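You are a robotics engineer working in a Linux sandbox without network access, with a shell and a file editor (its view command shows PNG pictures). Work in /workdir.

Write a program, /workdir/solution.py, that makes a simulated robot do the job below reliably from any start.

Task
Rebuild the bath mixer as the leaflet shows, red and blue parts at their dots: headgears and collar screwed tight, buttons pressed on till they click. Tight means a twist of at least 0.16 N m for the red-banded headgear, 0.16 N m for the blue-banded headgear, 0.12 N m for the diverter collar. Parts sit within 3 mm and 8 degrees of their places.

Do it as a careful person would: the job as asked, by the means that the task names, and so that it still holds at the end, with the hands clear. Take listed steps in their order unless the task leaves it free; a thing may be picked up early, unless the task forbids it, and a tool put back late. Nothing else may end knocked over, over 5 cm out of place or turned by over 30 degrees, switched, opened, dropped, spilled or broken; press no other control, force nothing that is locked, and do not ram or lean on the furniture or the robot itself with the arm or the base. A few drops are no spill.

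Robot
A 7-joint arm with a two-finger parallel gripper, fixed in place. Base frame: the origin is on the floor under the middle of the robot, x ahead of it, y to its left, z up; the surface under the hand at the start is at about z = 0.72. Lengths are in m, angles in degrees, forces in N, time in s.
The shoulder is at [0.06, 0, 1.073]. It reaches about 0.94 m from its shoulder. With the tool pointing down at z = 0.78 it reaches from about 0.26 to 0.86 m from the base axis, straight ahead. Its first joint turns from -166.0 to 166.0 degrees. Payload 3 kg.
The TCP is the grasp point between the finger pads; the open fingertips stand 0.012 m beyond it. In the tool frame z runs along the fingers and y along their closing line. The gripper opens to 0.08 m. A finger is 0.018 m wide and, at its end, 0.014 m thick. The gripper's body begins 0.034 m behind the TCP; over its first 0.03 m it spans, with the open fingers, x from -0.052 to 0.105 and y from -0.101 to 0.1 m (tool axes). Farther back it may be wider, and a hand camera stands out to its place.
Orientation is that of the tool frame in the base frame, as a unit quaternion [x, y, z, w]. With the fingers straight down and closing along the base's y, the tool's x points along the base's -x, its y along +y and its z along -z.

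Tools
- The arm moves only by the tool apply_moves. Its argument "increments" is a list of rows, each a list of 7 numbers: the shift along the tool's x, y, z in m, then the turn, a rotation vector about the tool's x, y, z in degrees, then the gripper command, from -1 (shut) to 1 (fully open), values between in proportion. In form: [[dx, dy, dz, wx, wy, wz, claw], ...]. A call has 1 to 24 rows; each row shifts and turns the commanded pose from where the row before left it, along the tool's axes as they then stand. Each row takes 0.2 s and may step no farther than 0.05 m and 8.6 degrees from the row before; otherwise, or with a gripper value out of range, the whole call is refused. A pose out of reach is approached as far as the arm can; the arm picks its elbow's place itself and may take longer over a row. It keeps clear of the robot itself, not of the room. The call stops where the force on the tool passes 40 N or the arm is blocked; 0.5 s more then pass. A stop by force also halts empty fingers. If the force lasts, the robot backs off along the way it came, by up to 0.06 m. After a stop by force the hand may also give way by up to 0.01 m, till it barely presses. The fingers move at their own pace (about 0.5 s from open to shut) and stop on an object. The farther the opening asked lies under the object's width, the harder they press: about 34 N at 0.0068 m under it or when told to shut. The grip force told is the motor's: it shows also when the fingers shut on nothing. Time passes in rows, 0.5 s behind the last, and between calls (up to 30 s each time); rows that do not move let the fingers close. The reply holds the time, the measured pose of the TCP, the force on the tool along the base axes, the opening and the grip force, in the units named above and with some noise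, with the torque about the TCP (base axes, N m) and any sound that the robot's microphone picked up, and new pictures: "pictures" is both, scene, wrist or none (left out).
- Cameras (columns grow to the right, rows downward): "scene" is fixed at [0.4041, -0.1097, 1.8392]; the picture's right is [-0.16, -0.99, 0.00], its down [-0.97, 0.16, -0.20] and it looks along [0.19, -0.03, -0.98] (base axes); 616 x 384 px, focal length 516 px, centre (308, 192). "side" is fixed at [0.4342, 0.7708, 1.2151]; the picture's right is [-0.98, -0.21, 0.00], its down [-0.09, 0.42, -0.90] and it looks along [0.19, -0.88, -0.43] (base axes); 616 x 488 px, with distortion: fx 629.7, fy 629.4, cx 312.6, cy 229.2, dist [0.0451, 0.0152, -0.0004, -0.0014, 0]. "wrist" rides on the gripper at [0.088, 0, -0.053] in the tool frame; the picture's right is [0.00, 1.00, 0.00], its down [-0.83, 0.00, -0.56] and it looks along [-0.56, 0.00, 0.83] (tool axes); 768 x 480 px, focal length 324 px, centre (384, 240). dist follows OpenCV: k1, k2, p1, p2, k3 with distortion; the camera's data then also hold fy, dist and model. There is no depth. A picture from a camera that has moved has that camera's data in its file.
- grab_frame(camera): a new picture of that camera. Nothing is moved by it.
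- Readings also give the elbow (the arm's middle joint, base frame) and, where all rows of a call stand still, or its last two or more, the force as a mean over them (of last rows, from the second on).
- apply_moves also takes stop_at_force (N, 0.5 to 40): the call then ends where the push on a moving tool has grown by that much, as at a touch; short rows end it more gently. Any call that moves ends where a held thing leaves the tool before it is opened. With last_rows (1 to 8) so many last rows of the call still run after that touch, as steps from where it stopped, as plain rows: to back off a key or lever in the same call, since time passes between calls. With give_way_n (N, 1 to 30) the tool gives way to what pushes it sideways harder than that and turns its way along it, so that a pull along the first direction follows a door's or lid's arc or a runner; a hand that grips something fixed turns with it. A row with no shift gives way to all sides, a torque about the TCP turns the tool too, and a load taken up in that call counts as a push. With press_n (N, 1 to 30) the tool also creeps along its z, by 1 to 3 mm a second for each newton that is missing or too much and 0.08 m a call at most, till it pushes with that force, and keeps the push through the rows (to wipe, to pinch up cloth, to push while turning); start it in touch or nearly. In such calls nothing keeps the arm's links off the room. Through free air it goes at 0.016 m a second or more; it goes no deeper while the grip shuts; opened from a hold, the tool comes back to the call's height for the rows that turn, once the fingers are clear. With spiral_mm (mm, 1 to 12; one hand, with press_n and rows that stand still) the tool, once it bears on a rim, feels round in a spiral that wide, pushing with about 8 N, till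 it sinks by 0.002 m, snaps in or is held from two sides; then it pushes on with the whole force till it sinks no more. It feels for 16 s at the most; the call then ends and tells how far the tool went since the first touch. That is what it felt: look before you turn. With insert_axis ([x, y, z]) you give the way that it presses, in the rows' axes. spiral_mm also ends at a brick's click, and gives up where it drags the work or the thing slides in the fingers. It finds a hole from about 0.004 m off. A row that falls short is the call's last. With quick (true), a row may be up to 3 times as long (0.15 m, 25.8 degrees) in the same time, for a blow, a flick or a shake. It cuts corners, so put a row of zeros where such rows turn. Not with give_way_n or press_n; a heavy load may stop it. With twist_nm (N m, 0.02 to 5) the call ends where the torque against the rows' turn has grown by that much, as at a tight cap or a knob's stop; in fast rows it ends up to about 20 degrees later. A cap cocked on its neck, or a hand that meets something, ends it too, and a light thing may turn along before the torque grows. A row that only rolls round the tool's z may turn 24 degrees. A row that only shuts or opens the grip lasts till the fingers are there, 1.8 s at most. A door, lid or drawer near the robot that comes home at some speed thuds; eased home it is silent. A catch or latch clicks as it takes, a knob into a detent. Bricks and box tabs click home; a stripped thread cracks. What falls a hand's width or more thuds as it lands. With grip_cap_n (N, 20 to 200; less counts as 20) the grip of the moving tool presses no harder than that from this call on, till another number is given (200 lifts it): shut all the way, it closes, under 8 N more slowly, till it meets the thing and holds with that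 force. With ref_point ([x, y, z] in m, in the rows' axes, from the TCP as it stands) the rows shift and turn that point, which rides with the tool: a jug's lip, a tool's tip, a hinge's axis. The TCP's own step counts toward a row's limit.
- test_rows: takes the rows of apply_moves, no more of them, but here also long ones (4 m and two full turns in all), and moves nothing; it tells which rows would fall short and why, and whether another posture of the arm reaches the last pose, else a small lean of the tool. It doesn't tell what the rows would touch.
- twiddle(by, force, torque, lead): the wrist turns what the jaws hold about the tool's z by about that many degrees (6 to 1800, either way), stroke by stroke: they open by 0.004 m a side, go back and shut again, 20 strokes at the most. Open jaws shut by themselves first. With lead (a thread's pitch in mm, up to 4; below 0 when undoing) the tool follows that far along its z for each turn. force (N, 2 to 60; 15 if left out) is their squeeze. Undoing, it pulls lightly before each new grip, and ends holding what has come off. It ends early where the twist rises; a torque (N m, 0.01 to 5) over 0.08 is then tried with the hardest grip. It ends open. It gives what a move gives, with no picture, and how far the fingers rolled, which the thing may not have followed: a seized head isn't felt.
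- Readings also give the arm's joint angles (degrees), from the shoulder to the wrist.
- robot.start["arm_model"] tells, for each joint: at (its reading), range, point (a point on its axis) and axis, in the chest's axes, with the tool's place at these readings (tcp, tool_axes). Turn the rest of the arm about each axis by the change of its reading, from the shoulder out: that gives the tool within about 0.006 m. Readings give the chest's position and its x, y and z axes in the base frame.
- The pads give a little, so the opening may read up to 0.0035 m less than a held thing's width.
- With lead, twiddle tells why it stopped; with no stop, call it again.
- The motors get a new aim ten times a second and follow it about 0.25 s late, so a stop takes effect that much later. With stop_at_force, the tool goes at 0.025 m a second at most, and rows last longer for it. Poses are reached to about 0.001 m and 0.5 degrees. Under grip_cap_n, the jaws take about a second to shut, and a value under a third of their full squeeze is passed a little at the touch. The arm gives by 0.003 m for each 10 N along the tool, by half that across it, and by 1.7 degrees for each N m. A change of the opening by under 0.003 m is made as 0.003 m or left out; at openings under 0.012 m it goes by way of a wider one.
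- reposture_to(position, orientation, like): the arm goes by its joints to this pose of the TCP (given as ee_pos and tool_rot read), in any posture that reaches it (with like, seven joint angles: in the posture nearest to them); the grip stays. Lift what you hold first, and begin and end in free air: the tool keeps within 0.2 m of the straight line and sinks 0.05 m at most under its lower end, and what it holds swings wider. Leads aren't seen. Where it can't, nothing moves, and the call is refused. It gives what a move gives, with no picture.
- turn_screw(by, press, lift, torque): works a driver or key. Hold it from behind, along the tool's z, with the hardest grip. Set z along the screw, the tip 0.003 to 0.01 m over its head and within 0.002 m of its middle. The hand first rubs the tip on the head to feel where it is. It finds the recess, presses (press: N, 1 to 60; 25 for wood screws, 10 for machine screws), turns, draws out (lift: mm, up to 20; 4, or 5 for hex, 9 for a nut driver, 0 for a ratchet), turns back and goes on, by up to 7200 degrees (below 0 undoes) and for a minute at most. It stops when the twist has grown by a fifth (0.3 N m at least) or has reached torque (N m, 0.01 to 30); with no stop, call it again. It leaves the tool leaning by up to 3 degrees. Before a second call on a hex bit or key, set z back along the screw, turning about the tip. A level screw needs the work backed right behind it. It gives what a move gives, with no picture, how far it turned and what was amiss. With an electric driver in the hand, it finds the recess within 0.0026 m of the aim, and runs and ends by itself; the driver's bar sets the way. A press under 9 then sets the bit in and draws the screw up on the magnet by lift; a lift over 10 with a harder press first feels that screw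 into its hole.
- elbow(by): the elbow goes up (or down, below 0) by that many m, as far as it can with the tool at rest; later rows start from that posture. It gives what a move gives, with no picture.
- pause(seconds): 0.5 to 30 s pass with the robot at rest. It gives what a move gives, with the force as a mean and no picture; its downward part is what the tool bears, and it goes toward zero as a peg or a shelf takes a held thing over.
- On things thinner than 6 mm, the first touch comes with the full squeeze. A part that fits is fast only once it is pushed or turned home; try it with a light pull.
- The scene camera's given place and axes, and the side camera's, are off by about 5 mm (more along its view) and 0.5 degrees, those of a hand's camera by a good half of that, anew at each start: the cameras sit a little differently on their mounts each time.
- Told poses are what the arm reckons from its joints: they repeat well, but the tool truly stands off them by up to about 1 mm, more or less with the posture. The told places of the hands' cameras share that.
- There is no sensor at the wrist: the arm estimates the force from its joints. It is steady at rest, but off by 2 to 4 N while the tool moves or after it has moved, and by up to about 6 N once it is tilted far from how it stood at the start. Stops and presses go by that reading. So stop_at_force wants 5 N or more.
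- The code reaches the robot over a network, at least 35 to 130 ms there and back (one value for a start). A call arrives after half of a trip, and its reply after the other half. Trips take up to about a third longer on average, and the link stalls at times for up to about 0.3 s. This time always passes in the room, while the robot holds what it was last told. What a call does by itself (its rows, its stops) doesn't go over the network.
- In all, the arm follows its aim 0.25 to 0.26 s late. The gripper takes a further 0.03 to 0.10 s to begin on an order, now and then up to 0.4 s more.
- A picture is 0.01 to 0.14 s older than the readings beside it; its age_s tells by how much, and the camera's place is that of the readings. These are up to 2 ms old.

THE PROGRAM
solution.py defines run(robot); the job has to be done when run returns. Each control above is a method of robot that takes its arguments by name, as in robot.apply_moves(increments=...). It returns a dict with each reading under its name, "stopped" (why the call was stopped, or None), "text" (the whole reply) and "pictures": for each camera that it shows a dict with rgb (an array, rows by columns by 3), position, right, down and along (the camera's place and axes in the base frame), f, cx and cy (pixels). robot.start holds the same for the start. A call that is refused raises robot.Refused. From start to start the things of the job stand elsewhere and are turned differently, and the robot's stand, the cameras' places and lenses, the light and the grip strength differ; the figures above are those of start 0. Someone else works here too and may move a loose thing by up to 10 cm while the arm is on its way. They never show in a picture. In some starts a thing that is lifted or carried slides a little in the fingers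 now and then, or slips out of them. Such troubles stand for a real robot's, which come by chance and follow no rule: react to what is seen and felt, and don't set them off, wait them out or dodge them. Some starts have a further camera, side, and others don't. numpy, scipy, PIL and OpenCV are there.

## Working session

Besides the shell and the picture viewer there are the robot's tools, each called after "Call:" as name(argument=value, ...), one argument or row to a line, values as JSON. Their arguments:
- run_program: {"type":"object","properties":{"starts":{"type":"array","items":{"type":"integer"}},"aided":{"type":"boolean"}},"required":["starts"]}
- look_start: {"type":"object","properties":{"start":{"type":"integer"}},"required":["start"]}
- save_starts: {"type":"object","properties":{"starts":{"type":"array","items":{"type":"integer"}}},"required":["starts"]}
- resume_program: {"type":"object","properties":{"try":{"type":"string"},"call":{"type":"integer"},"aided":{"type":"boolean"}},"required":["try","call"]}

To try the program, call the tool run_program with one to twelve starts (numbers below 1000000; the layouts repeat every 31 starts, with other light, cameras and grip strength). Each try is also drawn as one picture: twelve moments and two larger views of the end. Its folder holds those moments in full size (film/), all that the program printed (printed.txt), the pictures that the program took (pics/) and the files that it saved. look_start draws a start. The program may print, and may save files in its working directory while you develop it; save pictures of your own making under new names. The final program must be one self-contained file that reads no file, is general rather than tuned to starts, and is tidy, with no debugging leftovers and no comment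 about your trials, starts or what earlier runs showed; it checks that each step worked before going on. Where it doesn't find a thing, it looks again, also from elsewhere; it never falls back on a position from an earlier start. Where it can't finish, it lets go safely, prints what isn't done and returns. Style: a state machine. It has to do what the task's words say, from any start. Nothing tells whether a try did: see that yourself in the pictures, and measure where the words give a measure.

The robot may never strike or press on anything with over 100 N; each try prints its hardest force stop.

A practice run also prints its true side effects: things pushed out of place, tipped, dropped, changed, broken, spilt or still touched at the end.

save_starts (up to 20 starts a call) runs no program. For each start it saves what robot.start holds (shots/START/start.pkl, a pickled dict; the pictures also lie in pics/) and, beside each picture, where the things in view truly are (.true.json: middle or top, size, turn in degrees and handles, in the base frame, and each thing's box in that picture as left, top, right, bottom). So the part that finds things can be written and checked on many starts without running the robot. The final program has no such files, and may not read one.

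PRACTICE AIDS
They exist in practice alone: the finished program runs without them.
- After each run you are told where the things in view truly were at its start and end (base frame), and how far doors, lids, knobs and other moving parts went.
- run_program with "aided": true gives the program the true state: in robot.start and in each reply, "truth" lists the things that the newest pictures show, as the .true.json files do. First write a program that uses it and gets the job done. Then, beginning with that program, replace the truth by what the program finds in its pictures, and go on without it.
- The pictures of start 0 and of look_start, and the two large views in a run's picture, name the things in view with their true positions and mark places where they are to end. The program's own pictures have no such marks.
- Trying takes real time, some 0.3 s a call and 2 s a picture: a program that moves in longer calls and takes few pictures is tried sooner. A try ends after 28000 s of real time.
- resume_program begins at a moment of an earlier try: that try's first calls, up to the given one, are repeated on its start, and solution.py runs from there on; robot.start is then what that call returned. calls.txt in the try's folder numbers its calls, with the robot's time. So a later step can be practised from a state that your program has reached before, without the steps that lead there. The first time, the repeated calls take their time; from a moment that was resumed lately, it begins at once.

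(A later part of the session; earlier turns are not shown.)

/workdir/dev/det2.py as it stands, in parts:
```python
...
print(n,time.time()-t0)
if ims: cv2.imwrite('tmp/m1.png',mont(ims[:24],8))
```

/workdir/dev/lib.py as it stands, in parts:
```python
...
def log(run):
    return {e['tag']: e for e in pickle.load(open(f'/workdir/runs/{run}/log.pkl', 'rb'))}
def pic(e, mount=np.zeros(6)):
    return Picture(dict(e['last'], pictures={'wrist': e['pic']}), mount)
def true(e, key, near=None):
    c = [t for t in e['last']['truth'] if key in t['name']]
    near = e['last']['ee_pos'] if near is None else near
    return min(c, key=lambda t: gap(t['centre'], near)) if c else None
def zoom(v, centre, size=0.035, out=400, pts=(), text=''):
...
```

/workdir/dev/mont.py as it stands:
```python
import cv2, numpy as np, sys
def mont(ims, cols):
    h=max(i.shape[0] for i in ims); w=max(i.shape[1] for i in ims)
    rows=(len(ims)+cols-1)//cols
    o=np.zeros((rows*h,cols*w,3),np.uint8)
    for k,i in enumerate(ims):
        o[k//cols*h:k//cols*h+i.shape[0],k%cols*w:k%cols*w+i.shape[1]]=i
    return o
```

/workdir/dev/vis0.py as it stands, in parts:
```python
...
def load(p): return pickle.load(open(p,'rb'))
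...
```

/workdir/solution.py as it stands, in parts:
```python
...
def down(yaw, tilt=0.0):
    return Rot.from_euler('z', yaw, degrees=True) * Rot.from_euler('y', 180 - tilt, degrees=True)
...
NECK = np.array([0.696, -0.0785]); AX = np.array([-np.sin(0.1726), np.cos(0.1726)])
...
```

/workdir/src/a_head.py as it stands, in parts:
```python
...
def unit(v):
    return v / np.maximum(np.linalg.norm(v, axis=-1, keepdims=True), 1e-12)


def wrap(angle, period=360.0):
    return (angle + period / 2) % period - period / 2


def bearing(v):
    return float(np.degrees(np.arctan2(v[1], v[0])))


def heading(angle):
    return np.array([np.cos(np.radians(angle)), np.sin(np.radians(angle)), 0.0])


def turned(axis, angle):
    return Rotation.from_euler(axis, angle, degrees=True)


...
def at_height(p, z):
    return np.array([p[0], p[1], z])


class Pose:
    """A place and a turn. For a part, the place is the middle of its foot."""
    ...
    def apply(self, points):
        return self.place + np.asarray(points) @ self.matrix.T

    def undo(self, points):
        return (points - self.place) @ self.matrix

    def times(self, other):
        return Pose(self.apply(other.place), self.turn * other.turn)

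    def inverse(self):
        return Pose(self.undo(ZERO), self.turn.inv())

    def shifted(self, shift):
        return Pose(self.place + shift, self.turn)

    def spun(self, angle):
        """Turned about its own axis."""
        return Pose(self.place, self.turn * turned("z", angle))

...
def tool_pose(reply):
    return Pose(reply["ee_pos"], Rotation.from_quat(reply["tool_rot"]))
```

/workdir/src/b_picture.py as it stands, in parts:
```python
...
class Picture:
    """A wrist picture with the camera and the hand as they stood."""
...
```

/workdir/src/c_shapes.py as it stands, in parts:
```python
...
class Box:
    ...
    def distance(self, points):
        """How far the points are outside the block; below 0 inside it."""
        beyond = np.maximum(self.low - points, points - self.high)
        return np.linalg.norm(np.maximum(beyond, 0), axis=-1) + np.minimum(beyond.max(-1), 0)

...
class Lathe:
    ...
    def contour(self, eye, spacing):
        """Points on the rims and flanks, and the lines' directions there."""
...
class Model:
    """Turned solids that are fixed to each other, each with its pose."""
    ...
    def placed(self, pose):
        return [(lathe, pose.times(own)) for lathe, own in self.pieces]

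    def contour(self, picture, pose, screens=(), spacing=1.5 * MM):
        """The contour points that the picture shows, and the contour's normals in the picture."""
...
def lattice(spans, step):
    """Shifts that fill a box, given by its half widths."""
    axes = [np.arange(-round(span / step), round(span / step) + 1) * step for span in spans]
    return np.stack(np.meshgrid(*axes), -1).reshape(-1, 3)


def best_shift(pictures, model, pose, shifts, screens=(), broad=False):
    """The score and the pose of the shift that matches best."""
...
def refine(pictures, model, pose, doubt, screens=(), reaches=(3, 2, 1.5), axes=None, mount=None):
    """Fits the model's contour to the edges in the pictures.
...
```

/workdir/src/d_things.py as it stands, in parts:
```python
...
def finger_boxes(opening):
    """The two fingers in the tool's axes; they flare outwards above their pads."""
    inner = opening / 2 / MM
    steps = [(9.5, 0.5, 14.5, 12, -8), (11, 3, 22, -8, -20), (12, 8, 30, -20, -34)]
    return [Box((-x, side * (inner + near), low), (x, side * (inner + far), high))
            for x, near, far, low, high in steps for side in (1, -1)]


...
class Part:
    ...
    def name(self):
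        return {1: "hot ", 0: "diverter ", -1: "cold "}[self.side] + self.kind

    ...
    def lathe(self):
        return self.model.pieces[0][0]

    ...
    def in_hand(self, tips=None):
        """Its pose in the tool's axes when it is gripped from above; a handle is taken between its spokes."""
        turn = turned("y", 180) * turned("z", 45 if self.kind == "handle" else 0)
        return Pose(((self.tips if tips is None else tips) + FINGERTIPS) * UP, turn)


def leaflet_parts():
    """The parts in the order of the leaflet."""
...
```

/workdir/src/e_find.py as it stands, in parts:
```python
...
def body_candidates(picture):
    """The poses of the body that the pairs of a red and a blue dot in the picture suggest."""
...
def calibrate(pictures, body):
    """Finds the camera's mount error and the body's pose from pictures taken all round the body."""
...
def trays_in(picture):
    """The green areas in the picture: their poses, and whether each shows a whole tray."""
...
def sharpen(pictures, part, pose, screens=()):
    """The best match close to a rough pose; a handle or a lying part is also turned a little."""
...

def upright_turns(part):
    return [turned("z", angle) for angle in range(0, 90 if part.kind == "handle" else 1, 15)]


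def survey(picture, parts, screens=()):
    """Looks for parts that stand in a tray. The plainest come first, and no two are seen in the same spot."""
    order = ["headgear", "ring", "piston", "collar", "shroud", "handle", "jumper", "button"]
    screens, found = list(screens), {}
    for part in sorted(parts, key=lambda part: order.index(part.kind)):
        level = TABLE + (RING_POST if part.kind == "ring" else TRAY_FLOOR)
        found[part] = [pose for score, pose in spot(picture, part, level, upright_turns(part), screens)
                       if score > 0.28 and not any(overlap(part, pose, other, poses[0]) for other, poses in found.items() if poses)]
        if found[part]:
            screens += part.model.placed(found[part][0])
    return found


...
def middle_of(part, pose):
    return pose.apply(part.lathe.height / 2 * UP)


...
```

```bash
cd /workdir && cat > src/f_arm.py <<'E'


# ---------------------------------------------------------------- the arm

SHOULDER = np.array([0.06, 0.0, 0.0])
REACH = 0.785
WIDE = 0.08
YAW_RANGE = (-105, 190)


class Dropped(Exception):
    """The held part has left the fingers."""


class Blocked(Exception):
    """A move through what should be free air was stopped."""


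def pointing_down(place, yaw):
    """The tool with its fingers down. At yaw 0 they close along y, and the camera is on the robot's side."""
    return Pose(place, turned("z", yaw) * turned("y", 180))


def azimuth(place):
    return bearing(place - SHOULDER)


def wrist_angle(tool):
    """The tool's yaw from the outward direction, counted the way that the wrist winds."""
    middle = sum(YAW_RANGE) / 2
    return middle + wrap(tool.yaw - azimuth(tool.place) - middle)


def within_reach(place):
    return at_height(SHOULDER + heading(azimuth(place)) * min(gap(place, SHOULDER), REACH), place[2])


def path(start, goal, stride):
    """Poses on the straight way to the goal."""
    swing = wrist_angle(goal) + azimuth(goal.place) - wrist_angle(start) - azimuth(start.place)
    rest = (start.turn.inv() * turned("z", -swing) * goal.turn).as_rotvec()
    way = goal.place - start.place
    count = int(max(np.linalg.norm(way) / stride, (abs(swing) + np.degrees(np.linalg.norm(rest))) / 8)) + 1
    return [Pose(start.place + share * way, turned("z", share * swing) * start.turn * Rotation.from_rotvec(share * rest))
            for share in np.arange(1, count + 1) / count]


class Arm:
    """Moves the tool to poses in the base frame, and keeps track of the commanded pose."""

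    def __init__(self, robot):
        self.robot = robot
        self.reply = robot.start
        self.aim = self.tool
        self.opening = WIDE
        self.mount = np.zeros(6)
        self.clicked = False

    @property
    def tool(self):
        return tool_pose(self.reply)

    @property
    def width(self):
        return self.reply["width"]

    def follow(self, poses, **options):
        """Steps through the poses; tells whether it came to the last without a stop."""
        for first in range(0, len(poses), 24):
            rows, aim = [], self.aim
            for pose in poses[first:first + 24]:
                step, aim = aim.inverse().times(pose), pose
                rows.append([*step.place, *step.turn.as_rotvec(degrees=True), 2 * self.opening / WIDE - 1])
            self.reply = self.robot.apply_moves(increments=np.array(rows).tolist(), **options)
            self.clicked |= any(word in str(self.reply.get("heard")) for word in ("snap", "click"))
            self.aim = self.tool if self.reply["stopped"] else aim
            if "left the tool" in str(self.reply["stopped"]):
                raise Dropped
            if self.reply["stopped"]:
                return False
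        return True

    def move(self, goal, stride=0.035):
        """Moves through free air. The readings then take the drift out of the commanded pose."""
        if not self.follow(path(self.aim, goal, stride)):
            raise Blocked
        miss = self.aim.inverse().times(self.tool)
        self.aim = self.aim.times(Pose(0.4 * miss.place, Rotation.from_rotvec(0.4 * miss.turn.as_rotvec())))

    def settle(self, goal):
        """Brings the measured pose onto a goal that is close by."""
        for _ in range(3):
            shift, turn = goal.place - self.tool.place, goal.turn * self.tool.turn.inv()
            if np.linalg.norm(shift) < 0.25 * MM and np.degrees(turn.magnitude()) < 0.3:
                return
            if not self.follow(path(self.aim, Pose(self.aim.place + shift, turn * self.aim.turn), 0.002)):
                raise Blocked

    def feel(self, shift, stride=0.004, force=10):
        """Moves straight till it touches something; tells whether it came all the way."""
        start, goal = self.aim, self.aim.shifted(shift)
        if self.follow(path(start, goal, stride), stop_at_force=force):
            return True
        way = unit(shift)
        self.aim = start.shifted(way * ((self.tool.place - start.place) @ way))
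        return False

    def rise(self, z):
        if self.aim.place[2] < z - MM:
            self.move(self.aim.at(z), 0.02)

    def grip(self, opening):
        self.opening = min(opening, WIDE)
        self.follow([self.aim] * 3)

    def look(self):
        self.follow([self.aim], pictures="wrist")
        return Picture(self.reply, self.mount)


# ---------------------------------------------------------------- what stands on the table

class Bench:
    """Where the body, the trays and the parts were last seen."""

    def __init__(self):
        self.body = None
        self.trays = {}
        self.homes = {}
        self.parts = leaflet_parts()

    @property
    def fitted(self):
        return [part for part in self.parts if part.fitted]

    @property
    def top(self):
        """The height of the tallest thing."""
        return TABLE + max([NECK.height] + [part.seat + part.lathe.height for part in self.fitted])

    def seat(self, part):
        return self.body.times(Pose([0, part.side * TAP_PITCH, part.seat]))

    def stack(self, side):
        """One model of a tap or the neck with the parts that are on it, about the foot of its axis."""
        return Model(TAP if side else NECK, *[piece for part in self.fitted if part.side == side
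                                              for piece in part.model.placed(Pose(part.seat * UP))])

    def mixer(self):
        """One model of the body with all the parts that are on it."""
        return Model(*BODY.pieces, *[piece for part in self.fitted
                                     for piece in part.model.placed(Pose([0, part.side * TAP_PITCH, part.seat]))])

    def tray_under(self, place):
        for side, tray in self.trays.items():
            if np.all(np.abs(tray.undo(place)[:2]) < TRAY_SIZE / 2):
                return side
        return None

    def floor(self, place):
        if BOARD.distance(self.body.undo(at_height(place, TABLE + MM))) < 0:
            return TABLE + BOARD.high[2]
        return TABLE + (0 if self.tray_under(place) is None else TRAY_FLOOR)

    def solids(self, but=()):
        """The mixer and the loose parts, each piece with its pose."""
        loose = [part for part in self.parts if part.pose is not None and not part.fitted and part not in but]
        return [*self.mixer().placed(self.body), *[(box, self.body) for box in (BOARD, *PIPES)],
                *[piece for part in loose for piece in part.model.placed(part.pose)]]

    def screens(self, place, but=()):
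        """The solids that may hide something at that place."""
        return [(solid, pose) for solid, pose in self.solids(but) if isinstance(solid, Box) or gap(pose.place, place) < 0.1]

    def obstacles(self, place, but=()):
        """Points on everything that the hand could meet at that place. The leaflet stands behind the cold tray."""
        solids = self.solids(but) + [(wall, tray) for wall in TRAY_WALLS for tray in self.trays.values()]
        solids += [(BEHIND_TRAY, home) for side, home in self.homes.items() if side < 0]
        cloud = np.vstack([pose.apply(solid.cloud) for solid, pose in solids])
        return cloud[np.hypot(*(cloud - place)[:, :2].T) < 0.15]


def clearance(tool, boxes, cloud):
    local = tool.undo(cloud)
    return min(box.distance(local).min(initial=1.0) for box in boxes)


def best_tool_pose(choices, boxes, cloud, preferred=0.0):
    """The choice that leaves the hand most room with the wrist nearest to the preferred angle, and that room."""
    rated = [(clearance(tool, boxes, cloud), tool) for tool in choices if YAW_RANGE[0] <= wrist_angle(tool) <= YAW_RANGE[1]]
    room, tool = max(rated, key=lambda each: min(each[0], 0.008) - 2e-5 * abs(wrist_angle(each[1]) - preferred))
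    return tool, room


def tool_poses(part, pose, held):
    """The poses of the tool that hold the part so at that pose, all round its axis."""
    return [pose.spun(angle).times(held.inverse()) for angle in range(0, 360, part.period)]
E
cat > src/g_job.py <<'E'


# ---------------------------------------------------------------- the job

class State(Enum):
    FIND_BODY = auto()
    MEASURE_BODY = auto()
    NEXT_PART = auto()
    SURVEY = auto()
    MEASURE = auto()
    PULL_TRAY = auto()
    PICK = auto()
    CARRY = auto()
    INSERT = auto()
    SCREW = auto()
    PRESS = auto()
    CHECK = auto()
    PUT_DOWN = auto()
    RETURN_TRAYS = auto()
    GIVE_UP = auto()
    PARK = auto()
    DONE = auto()


OVERVIEW = 0.92
PATIENCE = 10
PLAY = 0.008
OFFSETS = [ZERO, ZERO] + [size * MM * heading(angle) for size in (0.8, 1.6) for angle in (0, 180, 60, 240, 120, 300)]


class Job:
    """The state machine: each state is a method that returns the next state."""

    def __init__(self, robot):
        self.arm = Arm(robot)
        self.bench = Bench()
        self.part = None            # the part in work
        self.leads = []             # the poses where it may be
        self.held = None            # its pose in the tool's axes while it is carried
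        self.goal = None            # where it is to sit, as seen from close by
        self.calibrated = False
        self.visits = Counter()

    def run(self):
        state = State.FIND_BODY
        while state is not State.DONE:
            self.visits[state] += 1
            state = self.step(State.GIVE_UP if self.visits[state] > PATIENCE else state)

    def step(self, state):
        try:
            return getattr(self, state.name.lower())()
        except Dropped:
            print(f"The {self.part.name} slipped out of the fingers.")
            self.held = self.part.pose = None
            self.arm.grip(0.05)
            return State.SURVEY

    # ------------------------------------------------------------ getting about

    def travel(self, goal):
        """Goes to the goal by way of a height where neither the hand nor what it holds meets anything."""
        hang = FINGERTIPS if self.held is None else max(self.held.place[2], FINGERTIPS)
        level = max(self.bench.top + hang + 0.012, goal.place[2])
        self.arm.rise(level)
        self.arm.move(goal.at(level))
        if level > goal.place[2] + MM:
            self.arm.move(goal, 0.02)

    def look_from(self, place, yaw):
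        self.travel(pointing_down(within_reach(place), yaw))
        return self.arm.look()

    def look_round(self, place, z, angles=(-40, 40)):
        """Pictures of a place from several sides, taken from as little above z as leaves the hand room."""
        place = within_reach(at_height(place, z))
        cloud, boxes = self.bench.obstacles(place), HAND + finger_boxes(self.arm.opening)
        views = [pointing_down(place, azimuth(place) + angle) for angle in angles]
        while min(clearance(tool.at(z), boxes, cloud) for tool in path(views[0], views[-1], 1)) < 0.012 and z < OVERVIEW:
            z += 0.01
        self.travel(views[0].at(z))
        pictures = [self.arm.look()]
        for view in views[1:]:
            self.arm.move(view.at(z))
            pictures.append(self.arm.look())
        return pictures

    def reach_for(self, tool, opening):
        """Opens the hand above that pose and feels its way down to it; tells whether it got there untouched."""
        self.arm.opening = opening
        above = max(tool.place[2] + 0.03, TABLE + 0.09)
        self.travel(tool.shifted(tool.axis * (above - tool.place[2]) / tool.axis[2]))
        if not self.arm.feel(tool.place - self.arm.tool.place):
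            return False
        self.arm.settle(tool)
        return True

    def let_go(self, opening):
        """Opens the hand and draws it back along the fingers."""
        self.held = None
        self.arm.grip(opening)
        self.arm.move(self.arm.aim.shifted(-0.03 * self.arm.aim.axis), 0.008)

    # ------------------------------------------------------------ the body

    def find_body(self):
        for radius, angle in ((0.5, 0), (0.42, 30), (0.6, -30)):
            for direction in (20, -15, 55, -50, 90):
                picture = self.look_from(SHOULDER + radius * heading(direction) + 1.0 * UP, direction + angle)
                for self.bench.body in body_candidates(picture):
                    return State.MEASURE_BODY
        return State.GIVE_UP

    def measure_body(self):
        """Measures the body from all round. The first time, this also tells how the camera sits on the hand."""
        body = self.bench.body
        pictures = [self.look_from(body.apply([-0.03, 0, 0.25]), body.yaw)]
        body = min(body_candidates(pictures[0]), key=lambda seen: gap(seen.place, body.place), default=None)
        if body is None:
            return State.FIND_BODY
        self.bench.body = body
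        if self.calibrated:
            pictures += self.look_round(body.place, OVERVIEW)
            body = refine(pictures, self.bench.mixer(), body.at(TABLE), [0.005, 0.005, 0.001, 0, 0, 2], reaches=(4, 3, 2, 1.5))
        else:
            pictures += self.look_round(body.place, TABLE + 0.14, (-80, -30, 30, 80))
            for side in (1, -1):
                pictures += self.look_round(body.apply([0, side * TAP_PITCH, 0]), TABLE + 0.13, (45 * side, -45 * side))
            self.arm.mount, body = calibrate(pictures, body)
        if self.bench.mixer().score(pictures, body) < (0.35 if self.calibrated else 0.55):
            return State.MEASURE_BODY
        self.bench.body, self.calibrated = body, True
        return State.NEXT_PART if self.held is None else State.CARRY

    # ------------------------------------------------------------ finding the next part

    def next_part(self):
        part = next((part for part in self.bench.parts if not part.fitted), None)
        if part is not self.part:
            self.visits.clear()
        self.part = part
        return State.RETURN_TRAYS if part is None else State.SURVEY

    def look_at_tray(self, side):
        """A picture of the whole tray, which also updates the tray's pose; None if there is no such picture."""
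        tray = self.bench.trays.get(side) or self.bench.body.times(Pose([-0.04, side * 0.29, 0]))
        for height, angle in ((0, 0), (0, 0), (0.05, 0), (0.1, 25), (0.1, -25)):
            picture = self.look_from(at_height(tray.apply([-0.035, 0, 0]), OVERVIEW + height), tray.yaw + angle)
            seen, whole = min(trays_in(picture), key=lambda each: gap(each[0].place, tray.place), default=(tray, False))
            if gap(seen.place, tray.place) < 0.2:
                tray = seen if whole else Pose(seen.place, tray.turn)
                if whole:
                    self.bench.trays[side] = tray
                    self.bench.homes.setdefault(side, tray)
                    return picture
        return None

    def survey(self):
        """Looks over the part's tray, and notes where each of its parts stands now."""
        self.arm.opening = WIDE
        picture = self.look_at_tray(self.part.tray)
        if picture is None:
            return State.GIVE_UP
        loose = [part for part in self.bench.parts if part.tray == self.part.tray and not part.fitted]
        found = survey(picture, loose, self.bench.screens(picture.tool.place, loose))
        for part, poses in found.items():
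            part.pose = poses[0] if poses else part.pose
        self.leads = found[self.part]
        return State.MEASURE

    def measure(self):
        """Takes a close look from two sides at the best lead."""
        if not self.leads:
            return State.SURVEY
        part = self.part
        part.pose = self.leads.pop(0)
        if gap(part.pose.place, SHOULDER) > REACH and self.bench.tray_under(part.pose.place) is not None:
            return State.PULL_TRAY
        pictures = self.look_round(part.pose.place, max(TABLE + 0.1, part.pose.place[2] + part.lathe.height + 0.035))
        score, pose = pin_down(pictures, part, part.pose, self.bench.screens(part.pose.place, [part]))
        if score < 0.3:
            return State.MEASURE
        part.pose = pose
        return State.PICK

    # ------------------------------------------------------------ the trays

    def drag_tray(self, side, shift):
        """Slides a tray over the table by its near wall."""
        tray = self.bench.trays[side]
        holds = [tray.apply([0.0015 - TRAY_SIZE[0] / 2, y, 0.021]) for y in (0, 0.02, -0.02, 0.04, -0.04)]
        cloud = np.vstack([pose.apply(solid.cloud) for solid, pose in self.bench.solids()])
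        tool, _ = best_tool_pose([pointing_down(place, tray.yaw + angle) for place in holds for angle in (90, -90)],
                                 HAND + finger_boxes(0.022), cloud, 90 * side)
        if self.reach_for(tool, 0.022):
            self.arm.grip(0)
            if 0.001 < self.arm.width < 0.006:
                self.arm.feel(shift, 0.005, force=20)
        self.let_go(0.022)

    def pull_tray(self):
        """Pulls the tray along its own length till its parts are within reach."""
        side = self.bench.tray_under(self.part.pose.place)
        tray = self.bench.trays[side]
        way = -heading(tray.yaw - 2 * side)
        places = [part.pose.place for part in self.bench.parts
                  if part.pose is not None and not part.fitted and self.bench.tray_under(part.pose.place) == side]
        length = 0.02
        while max(gap(place + length * way, SHOULDER) for place in places) > REACH - 0.008 and length < 0.15:
            length += 0.005
        self.drag_tray(side, length * way)
        self.bench.trays[side] = tray.shifted(length * way)
        return State.SURVEY

    def return_trays(self):
        self.arm.opening = WIDE
        for side, home in self.bench.homes.items():
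            if self.look_at_tray(side) and gap(self.bench.trays[side].place, home.place) > 0.012:
                self.drag_tray(side, home.place - self.bench.trays[side].place)
                self.bench.trays[side] = home
                return State.RETURN_TRAYS
        return State.PARK

    # ------------------------------------------------------------ picking and carrying

    def pick(self):
        part, arm = self.part, self.arm
        held = part.in_hand(max(part.tips, self.bench.floor(part.pose.place) + 0.8 * MM - part.pose.place[2]))
        cloud = self.bench.obstacles(part.pose.place, [part])
        for play in (PLAY, PLAY / 2):
            opening = part.width + 2 * play
            boxes = HAND + finger_boxes(opening) + finger_boxes(part.width)
            tool, room = best_tool_pose(tool_poses(part, part.pose, held), boxes, cloud)
            if room > 0.003:
                break
        screens = self.bench.screens(part.pose.place, [part])
        if not self.reach_for(tool, opening):
            self.let_go(opening)
            return State.SURVEY
        score, _ = best_shift([arm.look()], part.model, part.pose, lattice([0.0015, 0.0015, 0], 0.5 * MM), screens)
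        if score > 0.25:
            arm.grip(0)
            picture = arm.look()
            if abs(arm.width - part.width) < 0.003:
                _, pose = best_shift([picture], part.model, part.pose, lattice([0.0015, 0.0015, 0], 0.25 * MM), screens)
                pose = refine([picture], part.model, pose, [MM, MM, 0, 0, 0, 2], screens, (2, 1.5))
                self.held = picture.tool.inverse().times(pose)
                if arm.feel(0.025 * UP, force=15):
                    return State.CARRY
        self.let_go(opening)
        return State.SURVEY

    def watch_held(self, picture):
        """Sees where the part sits in the fingers now; it may have slid."""
        model, tool = self.part.model, picture.tool
        if abs(self.arm.width - self.part.width) > 0.8 * self.part.width:
            raise Dropped
        _, pose = best_shift([picture], model, tool.times(self.held), tool.turn.apply(lattice([0, 0, 0.015], 0.5 * MM)))
        slid = np.linalg.norm(tool.undo(pose.place) - self.held.place) > 0.8 * MM
        doubt = [0.7 * MM, 0.2 * MM, 2 * MM, 0, 5, 0] if slid else [0.2 * MM, 0.1 * MM, 0.2 * MM, 0, 0.5, 0]
        pose = refine([picture], model, pose, doubt, reaches=(3, 2, 1.5) if slid else (1.5,), axes=tool.turn)
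        self.held = tool.inverse().times(pose)
        return model.score([picture], pose)

    def carry(self):
        """Brings the part over its seat, and looks at both from there."""
        part, bench = self.part, self.bench
        seat = bench.seat(part)
        tool, _ = best_tool_pose(tool_poses(part, seat, self.held), HAND + finger_boxes(part.width + 2 * PLAY),
                                 bench.obstacles(seat.place, [part]), 40 if part.twist else 0)
        spin = tool.times(self.held).turn
        self.travel(Pose(at_height(seat.place, bench.top + 0.012), spin).times(self.held.inverse()))
        picture = self.arm.look()
        if self.watch_held(picture) < 0.25:
            return State.PUT_DOWN
        screens = part.model.placed(picture.tool.times(self.held)) + [(box, bench.body) for box in PIPES]
        body = refine([picture], bench.mixer(), bench.body, [MM, MM, 0, 0, 0, 0.5], screens)
        if bench.mixer().score([picture], body, screens) < 0.25 or gap(body.place, bench.body.place) > 0.003:
            return State.MEASURE_BODY
        self.goal = Pose(body.apply([0, part.side * TAP_PITCH, part.seat]), spin)
        return State.INSERT

    # ------------------------------------------------------------ fitting

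    def foot(self):
        """The height of the held part's foot over the body's."""
        return self.arm.tool.apply(self.held.place)[2] - self.bench.body.place[2]

    def holding_at(self, foot):
        """The tool's pose that has the held part on its goal's axis, with its foot at that height."""
        return self.goal.at(self.bench.body.place[2] + foot).times(self.held.inverse())

    def insert(self):
        """Lines the part up close above its seat and lowers it. Where it catches, it tries a little to each side."""
        part, arm, bench = self.part, self.arm, self.bench
        stack = bench.stack(part.side)
        hover = max(pose.place[2] + lathe.height for lathe, pose in stack.pieces) + 0.005
        arm.feel(self.holding_at(hover).place - arm.tool.place)
        picture = arm.look()
        if self.watch_held(picture) < 0.25:
            return State.PUT_DOWN
        axis = refine([picture], stack, Pose(at_height(self.goal.place, bench.body.place[2]), bench.body.turn),
                      [0.7 * MM, 0.7 * MM, 0, 0, 0, 0], part.model.placed(picture.tool.times(self.held)), (2, 1.5))
        self.goal = Pose(at_height(axis.place, self.goal.place[2]), self.goal.turn)
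        arm.settle(self.holding_at(hover))
        arm.clicked, lined_up = False, arm.aim
        for offset in OFFSETS:
            arm.follow(path(arm.aim, lined_up.shifted(offset).at(arm.aim.place[2]), MM))
            arm.feel((part.rest - 0.5 * MM - self.foot()) * UP, 0.002)
            if self.foot() < part.rest + 1.6 * MM:
                break
            arm.follow([arm.aim.shifted(0.003 * UP)])
        else:
            arm.feel((hover - self.foot()) * UP)
            return State.PUT_DOWN
        if part.twist:
            return State.SCREW
        self.let_go(part.width + 2 * PLAY)
        return State.PRESS if part.kind == "button" and not arm.clicked else State.CHECK

    def stroke(self, angle, stride, twist):
        """Turns the held part clockwise, following its thread; tells how far it went and whether the twist rose."""
        start, before = self.arm.aim, wrist_angle(self.arm.tool)
        centre = start.apply(self.held.place)
        poses = [Pose(centre + turned("z", -part).apply(start.place - centre) - THREAD_PITCH * part / 360 * UP,
                      turned("z", -part) * start.turn) for part in np.arange(stride, angle + 0.1, stride)]
        free = self.arm.follow(poses, twist_nm=twist)
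        return before - wrist_angle(self.arm.tool), not free

    def regrip(self, foot, tips, wrist):
        """Lets go of the screwed part, winds the wrist back and takes the part again."""
        opening = 2 * self.part.lathe.radius + 0.008
        self.arm.grip(opening)
        self.held = self.part.in_hand(tips)
        place = self.holding_at(foot).place
        tool = pointing_down(place, azimuth(place) + wrist)
        self.arm.move(tool.shifted(0.002 * UP))
        self.arm.settle(tool)
        self.arm.grip(0)

    def screw(self):
        """Runs the part down its thread in half turns, then tightens it slowly; a headgear by its hexagon."""
        part = self.part
        thread = (part.rest - part.seat) / THREAD_PITCH * 360
        total, snug = self.stroke(wrist_angle(self.arm.aim) + 90, 5, 0.15)
        while not snug and total < thread + 600:
            self.regrip(max(part.rest - total / 360 * THREAD_PITCH, part.seat), part.tips, 90)
            angle, snug = self.stroke(180, 5, 0.15)
            total += angle
        self.regrip(part.seat, 0.016 if part.kind == "headgear" else part.tips, 90)
        angle, tight = self.stroke(120, 1.5, part.twist)
        self.let_go(2 * part.lathe.radius + 0.008)
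        return State.CHECK

    def press(self):
        """Presses the button home with the shut fingertips."""
        arm = self.arm
        arm.grip(0)
        top = self.goal.place[2] + self.part.lathe.height
        arm.feel(at_height(self.goal.place, top + FINGERTIPS + 0.008) - arm.tool.place)
        arm.feel(-0.024 * UP, 0.0015, force=28)
        arm.move(arm.aim.shifted(0.03 * UP), 0.01)
        return State.CHECK

    def check(self):
        """Looks from two sides whether the part sits in its place."""
        part, seat = self.part, self.bench.seat(self.part)
        self.arm.opening, part.pose = WIDE, seat
        pictures = self.look_round(seat.place, seat.place[2] + part.lathe.height + 0.035)
        score, pose = pin_down(pictures, part, seat, self.bench.screens(seat.place, [part]))
        if score < 0.25:
            part.pose = None
            return State.SURVEY
        part.pose = pose
        if gap(pose.place, seat.place) > 0.002 or abs(pose.place[2] - seat.place[2]) > 0.0015:
            return State.PICK
        part.fitted = True
        print(f"The {part.name} is fitted.")
        return State.NEXT_PART

    def put_down(self):
        return State.GIVE_UP

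    # ------------------------------------------------------------ the end

    def give_up(self):
        self.let_go(WIDE)
        return State.PARK

    def park(self):
        self.arm.rise(OVERVIEW + 0.03)
        missing = [part.name for part in self.bench.parts if not part.fitted]
        print("Not done: " + ", ".join(missing) + "." if missing else "The mixer is rebuilt.")
        return State.DONE


def run(robot):
    Job(robot).run()
E
python3 - <<'E'
p='/workdir/src/e_find.py'; s=open(p).read()
s=s.replace('''def upright_turns(part):''','''def pin_down(pictures, part, pose, screens):
    """The score and the exact pose of an upright part near a rough pose, from pictures of several sides."""
    _, pose = best_shift(pictures, part.model, pose, lattice([0.009, 0.009, 0.009], 1.5 * MM), screens, broad=True)
    _, pose = sharpen(pictures, part, pose, screens)
    pose = refine(pictures, part.model, pose, [2 * MM, 2 * MM, 2 * MM, 0, 0, 3 * (part.kind == "handle")], screens)
    return part.model.score(pictures, pose, screens), pose


def upright_turns(part):''')
open(p,'w').write(s)
E
cat > dev/z_dev.py <<'E'


# ================================================================ development harness (not in the final program)
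import pickle as _pickle, time as _time, traceback as _tb
np.set_printoptions(suppress=True, precision=1, linewidth=200)
_LOG, _OUT, _JOB = [], [], []
def _say(*a): _OUT.append(' '.join(str(x) for x in a))
def _mm(v): return np.round(np.asarray(v) * 1000, 1)
def _wrap(owner, name, after):
    old = getattr(owner, name) if not isinstance(owner, dict) else owner[name]
    def new(*a, **k):
        r = old(*a, **k); after(r, *a, **k); return r
    if isinstance(owner, dict): owner[name] = new
    else: setattr(owner, name, new)
def _truth(key, near):
    c = [t for t in _JOB[0].truth if key in t['name']]
    return min(c, key=lambda t: gap(t['centre'], near)) if c else None
def _vs(part, pose):
    t = _truth(part.kind, pose.place)
    return '' if t is None else f"err {_mm(middle_of(part, pose) - t['centre'])} tilt {t['tilt']} yaw {t['yaw']}"
def _look(pic, arm):
    j = _JOB[0]; j.truth = arm.reply.get('truth', [])
    shot = arm.reply['pictures']['wrist']
    _LOG.append(dict(tag=f"{len(_LOG)}_{j.state}_{j.part.name if j.part else ''}", pic=dict(shot, rgb=cv2.imencode('.png', np.asarray(shot['rgb']))[1]), mount=arm.mount.copy(),
                     last={k: v for k, v in arm.reply.items() if k != 'pictures'}, held=None if j.held is None else (j.held.place, j.held.turn.as_quat()),
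                     body=None if j.bench.body is None else (j.bench.body.place, j.bench.body.yaw),
                     trays={k: (t.place, t.yaw) for k, t in j.bench.trays.items()},
                     parts=[(p.fitted, None if p.pose is None else (p.pose.place, p.pose.turn.as_quat())) for p in j.bench.parts]))
_wrap(Arm, 'look', _look)
def _follow(r, arm, poses, **k):
    l = arm.reply
    if l['stopped'] or l.get('heard'):
        j = _JOB[0]
        _say('    stop', str(l['stopped'])[:60], l.get('heard') or '', 'F', l['wrist_force'], 'T', l['torque'][2], 'z', l['ee_pos'][2], '' if j.held is None else f'foot {_mm(j.foot())}')
_wrap(Arm, 'follow', _follow)
_wrap(globals(), 'pin_down', lambda r, pics, part, pose, *a, **k: _say('    pin', f'#{len(_LOG) - 1} {r[0]:.2f}', 'moved', _mm(r[1].place - pose.place), 'z', _mm(r[1].place[2] - TABLE), f'lean {r[1].lean:.1f} yaw {r[1].yaw - pose.yaw:.1f}', _vs(part, r[1])))
_wrap(globals(), 'best_tool_pose', lambda r, *a, **k: _say('    tool', f'wrist {wrist_angle(r[0]):.0f} room {r[1] * 1000:.1f}'))
_wrap(Job, 'watch_held', lambda r, j, pic: _say('    held', f'#{len(_LOG) - 1} {r:.2f}', _mm(j.held.place), f'lean {180 - j.held.lean:.1f} w', _mm(j.arm.width), _vs(j.part, pic.tool.times(j.held))))
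_wrap(Job, 'stroke', lambda r, j, *a, **k: _say('    stroke', a, r, 'w', _mm(j.arm.width), 'F', j.arm.reply['wrist_force']))
_step = Job.step
def _stepped(j, state):
    j.state = state.name
    _say(state.name, j.part.name if j.part else '', 't', j.arm.reply['time_s'])
    r = _step(j, state)
    j.trail.append(state.name)
    if state is State.PICK and j.held is not None: _say('    gripped', _mm(j.held.place), 'w', _mm(j.arm.width), 'g', j.arm.reply['grip_force'])
    if state is State.MEASURE_BODY: _say('    body', _mm(j.bench.body.place), round(j.bench.body.yaw, 1), 'mount', _mm(j.arm.mount))
    if state in (State.CARRY, State.INSERT) and j.goal is not None: _say('    goal-seat', _mm(j.goal.place - j.bench.seat(j.part).place), 'F', j.arm.reply['wrist_force'])
    return r
Job.step = _stepped
import builtins as _b
def print(*a): _say('>>>', *a)
def run(robot):
    j = Job(robot); j.truth, j.state, j.trail = [], '', []; _JOB[:] = [j]; t0 = _time.time()
    try:
        _HOOK(j); j.run()
    except Exception:
        _say(_tb.format_exc()); _b.print(_tb.format_exc()[-900:])
    open('trace.txt', 'w').write('\n'.join(_OUT) + '\n'); _pickle.dump(_LOG, open('log.pkl', 'wb'))
    _b.print(_OUT[-1][-200:], f"t={j.arm.reply['time_s']} real={_time.time() - t0:.0f} cpu={_time.process_time():.0f}", dict(Counter(j.trail)))
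def _HOOK(j): pass
E
cat > build.sh <<'E'
#!/bin/bash
# ./build.sh            -> final program;  ./build.sh dev [hook.py] -> with the development harness
cd /workdir
if [ "$1" = dev ]; then cat src/*.py dev/z_dev.py $2 > solution.py; else cat src/*.py > solution.py; fi
python3 -m py_compile solution.py && rm -rf __pycache__ && wc -l solution.py
E
chmod +x build.sh && ./build.sh dev
```

```text
1308 solution.py
```

Call:
run_program(
  starts=[0],
  aided=true,
)

```text
start 0: the program ran to its end; ended at 389 s after 231 calls; force stops 0; side effects: none; picture: runs/017_start0/film.png
truly, at the start (base frame, m): bath mixer body middle [0.665, -0.084, 0.766], turned -80.0 degrees; tap jumper middle [0.58, 0.27, 0.737], turned -90.0 degrees; fibre sealing ring middle [0.58, 0.15, 0.734], turned -90.0 degrees; bell shroud middle [0.65, 0.15, 0.742], turned -90.0 degrees; crosshead handle middle [0.708, 0.268, 0.732], turned -45.0 degrees; tap jumper middle [0.58, -0.31, 0.737], turned -90.0 degrees; fibre sealing ring middle [0.58, -0.43, 0.734], turned -90.0 degrees; bell shroud middle [0.65, -0.43, 0.742], turned -90.0 degrees; crosshead handle middle [0.708, -0.312, 0.732], turned -45.0 degrees; diverter piston middle [0.716, 0.138, 0.747], turned -90.0 degrees; red-banded headgear middle [0.64, 0.27, 0.754], turned -90.0 degrees; red tap button middle [0.714, 0.198, 0.73], turned -90.0 degrees; blue-banded headgear middle [0.64, -0.31, 0.754], turned -90.0 degrees; blue tap button middle [0.714, -0.382, 0.73], turned -90.0 degrees; diverter collar middle [0.716, -0.442, 0.731], turned -90.0 degrees; hot tap tray middle [0.648, 0.21, 0.728], turned -90.0 degrees
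truly, at the end (base frame, m): bath mixer body middle [0.665, -0.084, 0.766], turned -80.0 degrees; tap jumper middle [0.681, 0.014, 0.804], turned -116.0 degrees; fibre sealing ring middle [0.58, 0.15, 0.734], turned -90.0 degrees; bell shroud middle [0.65, 0.15, 0.742], turned -90.0 degrees; crosshead handle middle [0.708, 0.268, 0.732], turned -45.0 degrees; tap jumper middle [0.56, -0.31, 0.737], turned -90.0 degrees; fibre sealing ring middle [0.56, -0.43, 0.734], turned -90.0 degrees; bell shroud middle [0.63, -0.43, 0.742], turned -90.0 degrees; crosshead handle middle [0.688, -0.312, 0.732], turned -45.0 degrees; diverter piston middle [0.695, -0.079, 0.813], turned -110.0 degrees; red-banded headgear middle [0.64, 0.27, 0.754], turned -90.0 degrees; red tap button middle [0.714, 0.198, 0.73], turned -90.0 degrees; blue-banded headgear middle [0.62, -0.31, 0.754], turned -90.0 degrees; blue tap button middle [0.694, -0.382, 0.73], turned -90.0 degrees; diverter collar middle [0.695, -0.079, 0.809], turned -21.0 degrees; hot tap tray middle [0.648, 0.21, 0.728], turned -90.0 degrees
>>> Not done: hot jumper, cold jumper, hot ring, cold ring, hot headgear, cold headgear, hot shroud, cold shroud, hot handle, cold handle, hot button, cold button. t=388.5 real=377 cpu=19 {'FIND_BODY': 1, 'MEASURE_BODY': 1, 'NEXT_PART': 3, 'SURVEY': 4, 'MEASURE': 4, 'PICK': 3, 'CARRY': 3, 'INSERT': 3, 'CHECK': 2, 'PULL_TRAY': 1, 'SCREW': 1, 'PUT_DOWN': 1, 'GIVE_UP': 1, 'PARK': 1}
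```

```bash
cd /workdir; wc -l src/* dev/z_dev.py; cat runs/017_start0/trace.txt
```

```text
   94 src/a_head.py
   89 src/b_picture.py
  203 src/c_shapes.py
  119 src/d_things.py
  147 src/e_find.py
  197 src/f_arm.py
  398 src/g_job.py
   61 dev/z_dev.py
 1308 total
FIND_BODY  t 0.0
MEASURE_BODY  t 5.5
    body [696.  -78.6 720. ] 9.9 mount [ 2.1  6.3 -1.1  7.8  0.2 -5.8]
NEXT_PART  t 33.3
SURVEY diverter piston t 33.3
MEASURE diverter piston t 39.0
    pin #13 0.73 moved [ 0.7 -0.  -0. ] z 4.0 lean 0.0 yaw 0.0 err [ 0.7  0.5 -0. ] tilt 0 yaw -90.0
PICK diverter piston t 47.7
    tool wrist -2 room 20.7
    gripped [-0.9 -0.3 42.8] w 11.2 g 33.9
CARRY diverter piston t 62.0
    tool wrist -3 room 9.6
    held #16 0.31 [-0.9 -0.2 43.3] lean 0.2 w 11.2 err [ 1.5 -0.8 -0.7] tilt 0 yaw -110.0
    goal-seat [0.1 0.  0. ] F [-1.6, 0.0, -0.3]
INSERT diverter piston t 66.4
    held #17 0.48 [-1.   0.  43.3] lean 0.3 w 11.2 err [ 1.5 -0.4 -0.1] tilt 0 yaw -110.0
    goal-seat [-0.   0.1  0. ] F [-0.2, -0.6, 0.6]
CHECK diverter piston t 77.5
    pin #19 0.66 moved [-0.3  0.4 -0.3] z 69.7 lean 0.0 yaw 0.0 err [ 0.7  0.8 -0.3] tilt 0 yaw -110.0
>>> The diverter piston is fitted.
NEXT_PART diverter piston t 84.7
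SURVEY diverter collar t 84.7
MEASURE diverter collar t 91.1
PULL_TRAY diverter collar t 91.1
    tool wrist -54 room 14.6
SURVEY diverter collar t 112.8
MEASURE diverter collar t 118.7
    pin #24 0.64 moved [-0.1 -0.3 -0.6] z 3.4 lean 0.0 yaw 0.0 err [ 0.4  0.7 -0.6] tilt 0 yaw -90.0
PICK diverter collar t 129.8
    tool wrist 5 room 7.2
    gripped [-1.2  0.8 14.7] w 31.2 g 34.3
CARRY diverter collar t 144.5
    tool wrist 37 room 10.7
    held #27 0.62 [-1.1  0.6 14.3] lean 0.5 w 31.2 err [ 1.4  0.9 -0.6] tilt 1 yaw -30.0
    goal-seat [0.2 0.2 0. ] F [-1.1, 0.9, -0.1]
INSERT diverter collar t 149.8
    held #28 0.50 [-1.   0.4 14.3] lean 0.6 w 31.2 err [ 1.2  0.9 -0. ] tilt 1 yaw -30.0
    goal-seat [-0.3 -0.   0. ] F [4.7, -1.7, -3.8]
SCREW diverter collar t 159.1
    stroke (126.89696754991456, 5, 0.15) (125.41704830935055, False) w 31.2 F [-3.8, -3.2, -2.4]
    stroke (180, 5, 0.15) (180.2323675740102, False) w 31.2 F [-0.6, 2.2, 0.4]
    stroke (180, 5, 0.15) (179.8825471837897, False) w 31.2 F [0.0, 1.0, 0.4]
    stroke (180, 5, 0.15) (179.90426554033104, False) w 31.2 F [-1.5, -0.1, -2.7]
    stroke (180, 5, 0.15) (180.09248202322507, False) w 31.2 F [-2.0, -3.1, -1.6]
    stop stopped in row 10: the torque grew by the amount asked; the   F [-1.4, -0.3, -0.3] T 0.12 z 0.8173 foot 82.8
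    stroke (180, 5, 0.15) (164.8855855040741, True) w 31.2 F [-1.4, -0.3, -0.3]
    stop stopped in row 19: the torque grew by the amount asked; the   F [-1.1, 0.3, 0.1] T 0.04 z 0.8166 foot 82.1
    stroke (120, 1.5, 0.22) (62.18555948083673, True) w 30.6 F [-1.1, 0.3, 0.1]
CHECK diverter collar t 294.6
    pin #30 0.54 moved [0.3 0.1 0.1] z 82.1 lean 0.0 yaw 0.0 err [1.3 0.5 0.1] tilt 0 yaw -21.0
>>> The diverter collar is fitted.
NEXT_PART diverter collar t 302.7
SURVEY hot jumper t 302.7
MEASURE hot jumper t 307.4
    pin #33 0.75 moved [ 0.5  0.2 -0.4] z 3.6 lean 0.0 yaw 0.0 err [1.  0.2 0.1] tilt 0 yaw -90.0
PICK hot jumper t 316.2
    tool wrist 3 room 15.5
    gripped [-0.  -0.5 28.1] w 8.8 g 33.8
CARRY hot jumper t 331.0
    tool wrist -1 room 4.7
    held #36 0.57 [-0.  -0.4 28. ] lean 0.2 w 8.8 err [ 1.2 -0.4 -0.9] tilt 0 yaw -120.0
    goal-seat [ 0.2 -0.   0. ] F [-1.8, 0.0, -0.9]
INSERT hot jumper t 335.7
    held #37 0.40 [-0.5 -0.2 25.2] lean 1.8 w 8.8 err [ 0.9 -0.4  2.8] tilt 0 yaw -120.0
    goal-seat [ 0.3 -0.   0. ] F [-0.4, -1.6, -1.2]
PUT_DOWN hot jumper t 384.0
GIVE_UP hot jumper t 384.0
PARK hot jumper t 387.0
>>> Not done: hot jumper, cold jumper, hot ring, cold ring, hot headgear, cold headgear, hot shroud, cold shroud, hot handle, cold handle, hot button, cold button.
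```

```bash
cd /workdir && cat >> dev/lib.py <<'E'
def newlog(run):
    L = pickle.load(open(f'/workdir/runs/{run}/log.pkl', 'rb'))
    for e in L: e['run'] = run
    return L
def npic(e):
    p = e['pic']
    if p['rgb'].ndim < 3: p = dict(p, rgb=cv2.imdecode(p['rgb'], cv2.IMREAD_COLOR))
    return Picture(dict(e['last'], pictures={'wrist': p}), e['mount'])
def P(t): return Pose(t[0], Rotation.from_quat(t[1]) if np.size(t[1]) == 4 else turned('z', t[1]))
def bench_of(e):
    b = Bench(); b.body = P(e['body']); b.trays = {k: P(t) for k, t in e['trays'].items()}
    for p, (f, t) in zip(b.parts, e['parts']): p.fitted, p.pose = f, (None if t is None else P(t))
    return b
def part_of(e, b): return next(p for p in b.parts if e['tag'].endswith(p.name))
E
cat > dev/v.py <<'E'
# v.py RUN n n n ... [-f]: pictures of a harness log; zoomed on the TCP with the held model, or whole (-f)
from lib import *
L=newlog(sys.argv[1]); ims=[]; full='-f' in sys.argv
for n in [int(a) for a in sys.argv[2:] if a.isdigit()]:
    e=L[n]; v=npic(e)
    if full: im=np.ascontiguousarray(v.rgb[:,:,::-1]); cv2.putText(im,e['tag'],(4,470),0,.6,(0,255,255),1); ims.append(im); continue
    b=bench_of(e); p=part_of(e,b); pose=v.tool.times(P(e['held'])) if e['held'] else p.pose
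    ims.append(zoom(v,middle_of(p,pose),0.04,out=380,pts=[] if '-n' in sys.argv else [(p.model.contour(v,pose,spacing=.002)[0],(255,0,255))],text=e['tag']))
cv2.imwrite('tmp/m1.png',mont(ims,2 if full else 4))
E
python3 dev/v.py 017_start0 14 15 16 17 25 26 27 28 34 35 36 37
```

```text
(no output)
```

View /workdir/tmp/m1.png

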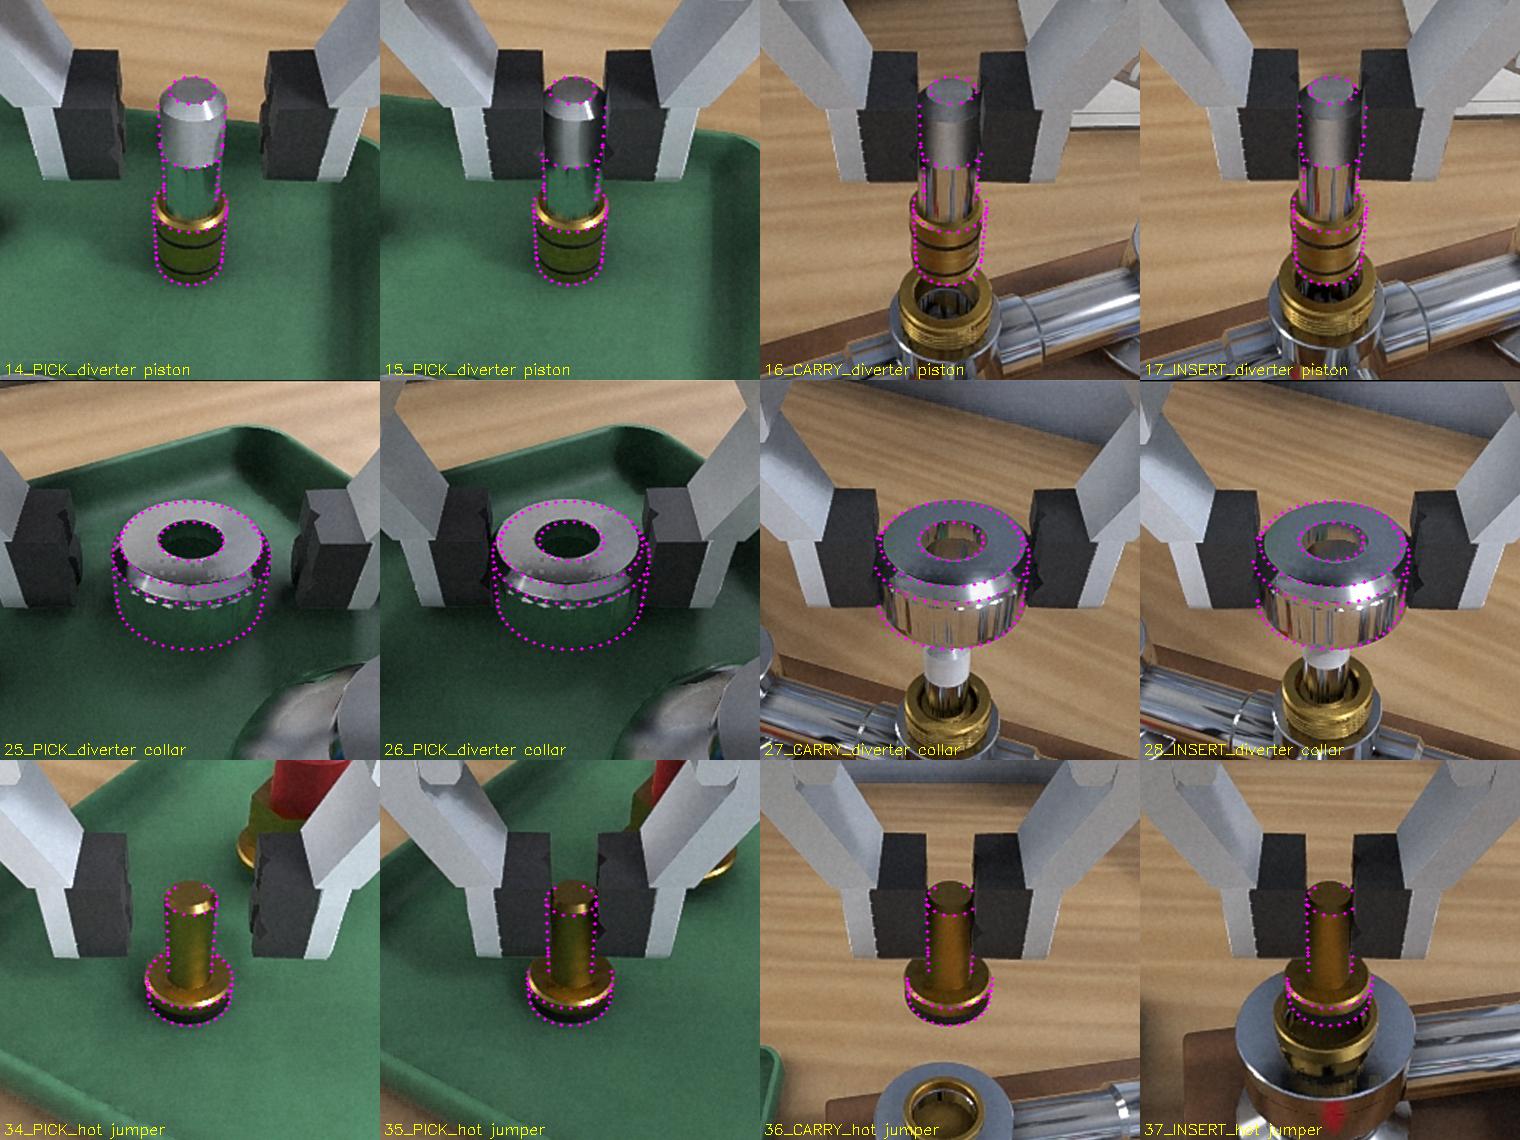

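```bash
cd /workdir && cat > dev/inhand_pics.py <<'E'
from lib import *
CAL=pickle.load(open('tmp/cal.pkl','rb')); PARTS=leaflet_parts(); ims=[]
r=sys.argv[1]; L=log(r); m=CAL[r][0]
for p in PARTS:
    if p.side<0: continue
    for tag in (f'{p.kind}{p.tray}_hover',f'{p.kind}{-p.tray}_hover'):
        if tag not in L: continue
        e=L[tag]; v=pic(e,m); t=true(e,p.kind); q=Pose(at_height(t['centre'],t['foot_top_z'][0]),turned('z',t['yaw']))
        _,q=best_shift([v],p.model,q,lattice([.002,.002,0],.00025)); q=refine([v],p.model,q,[MM,MM,.0003,0,0,1],reaches=(2,1.5))
        s=max(p.lathe.height,2*p.radius)*.62
        ims.append(zoom(v,middle_of(p,q),s,out=380)); ims.append(zoom(v,middle_of(p,q),s,out=380,pts=[(p.model.contour(v,q,spacing=.002)[0],(255,0,255))],text=p.kind)); break
cv2.imwrite('tmp/m1.png',mont(ims,4))
E
python3 dev/inhand_pics.py 016_start26
```

```text
(no output)
```

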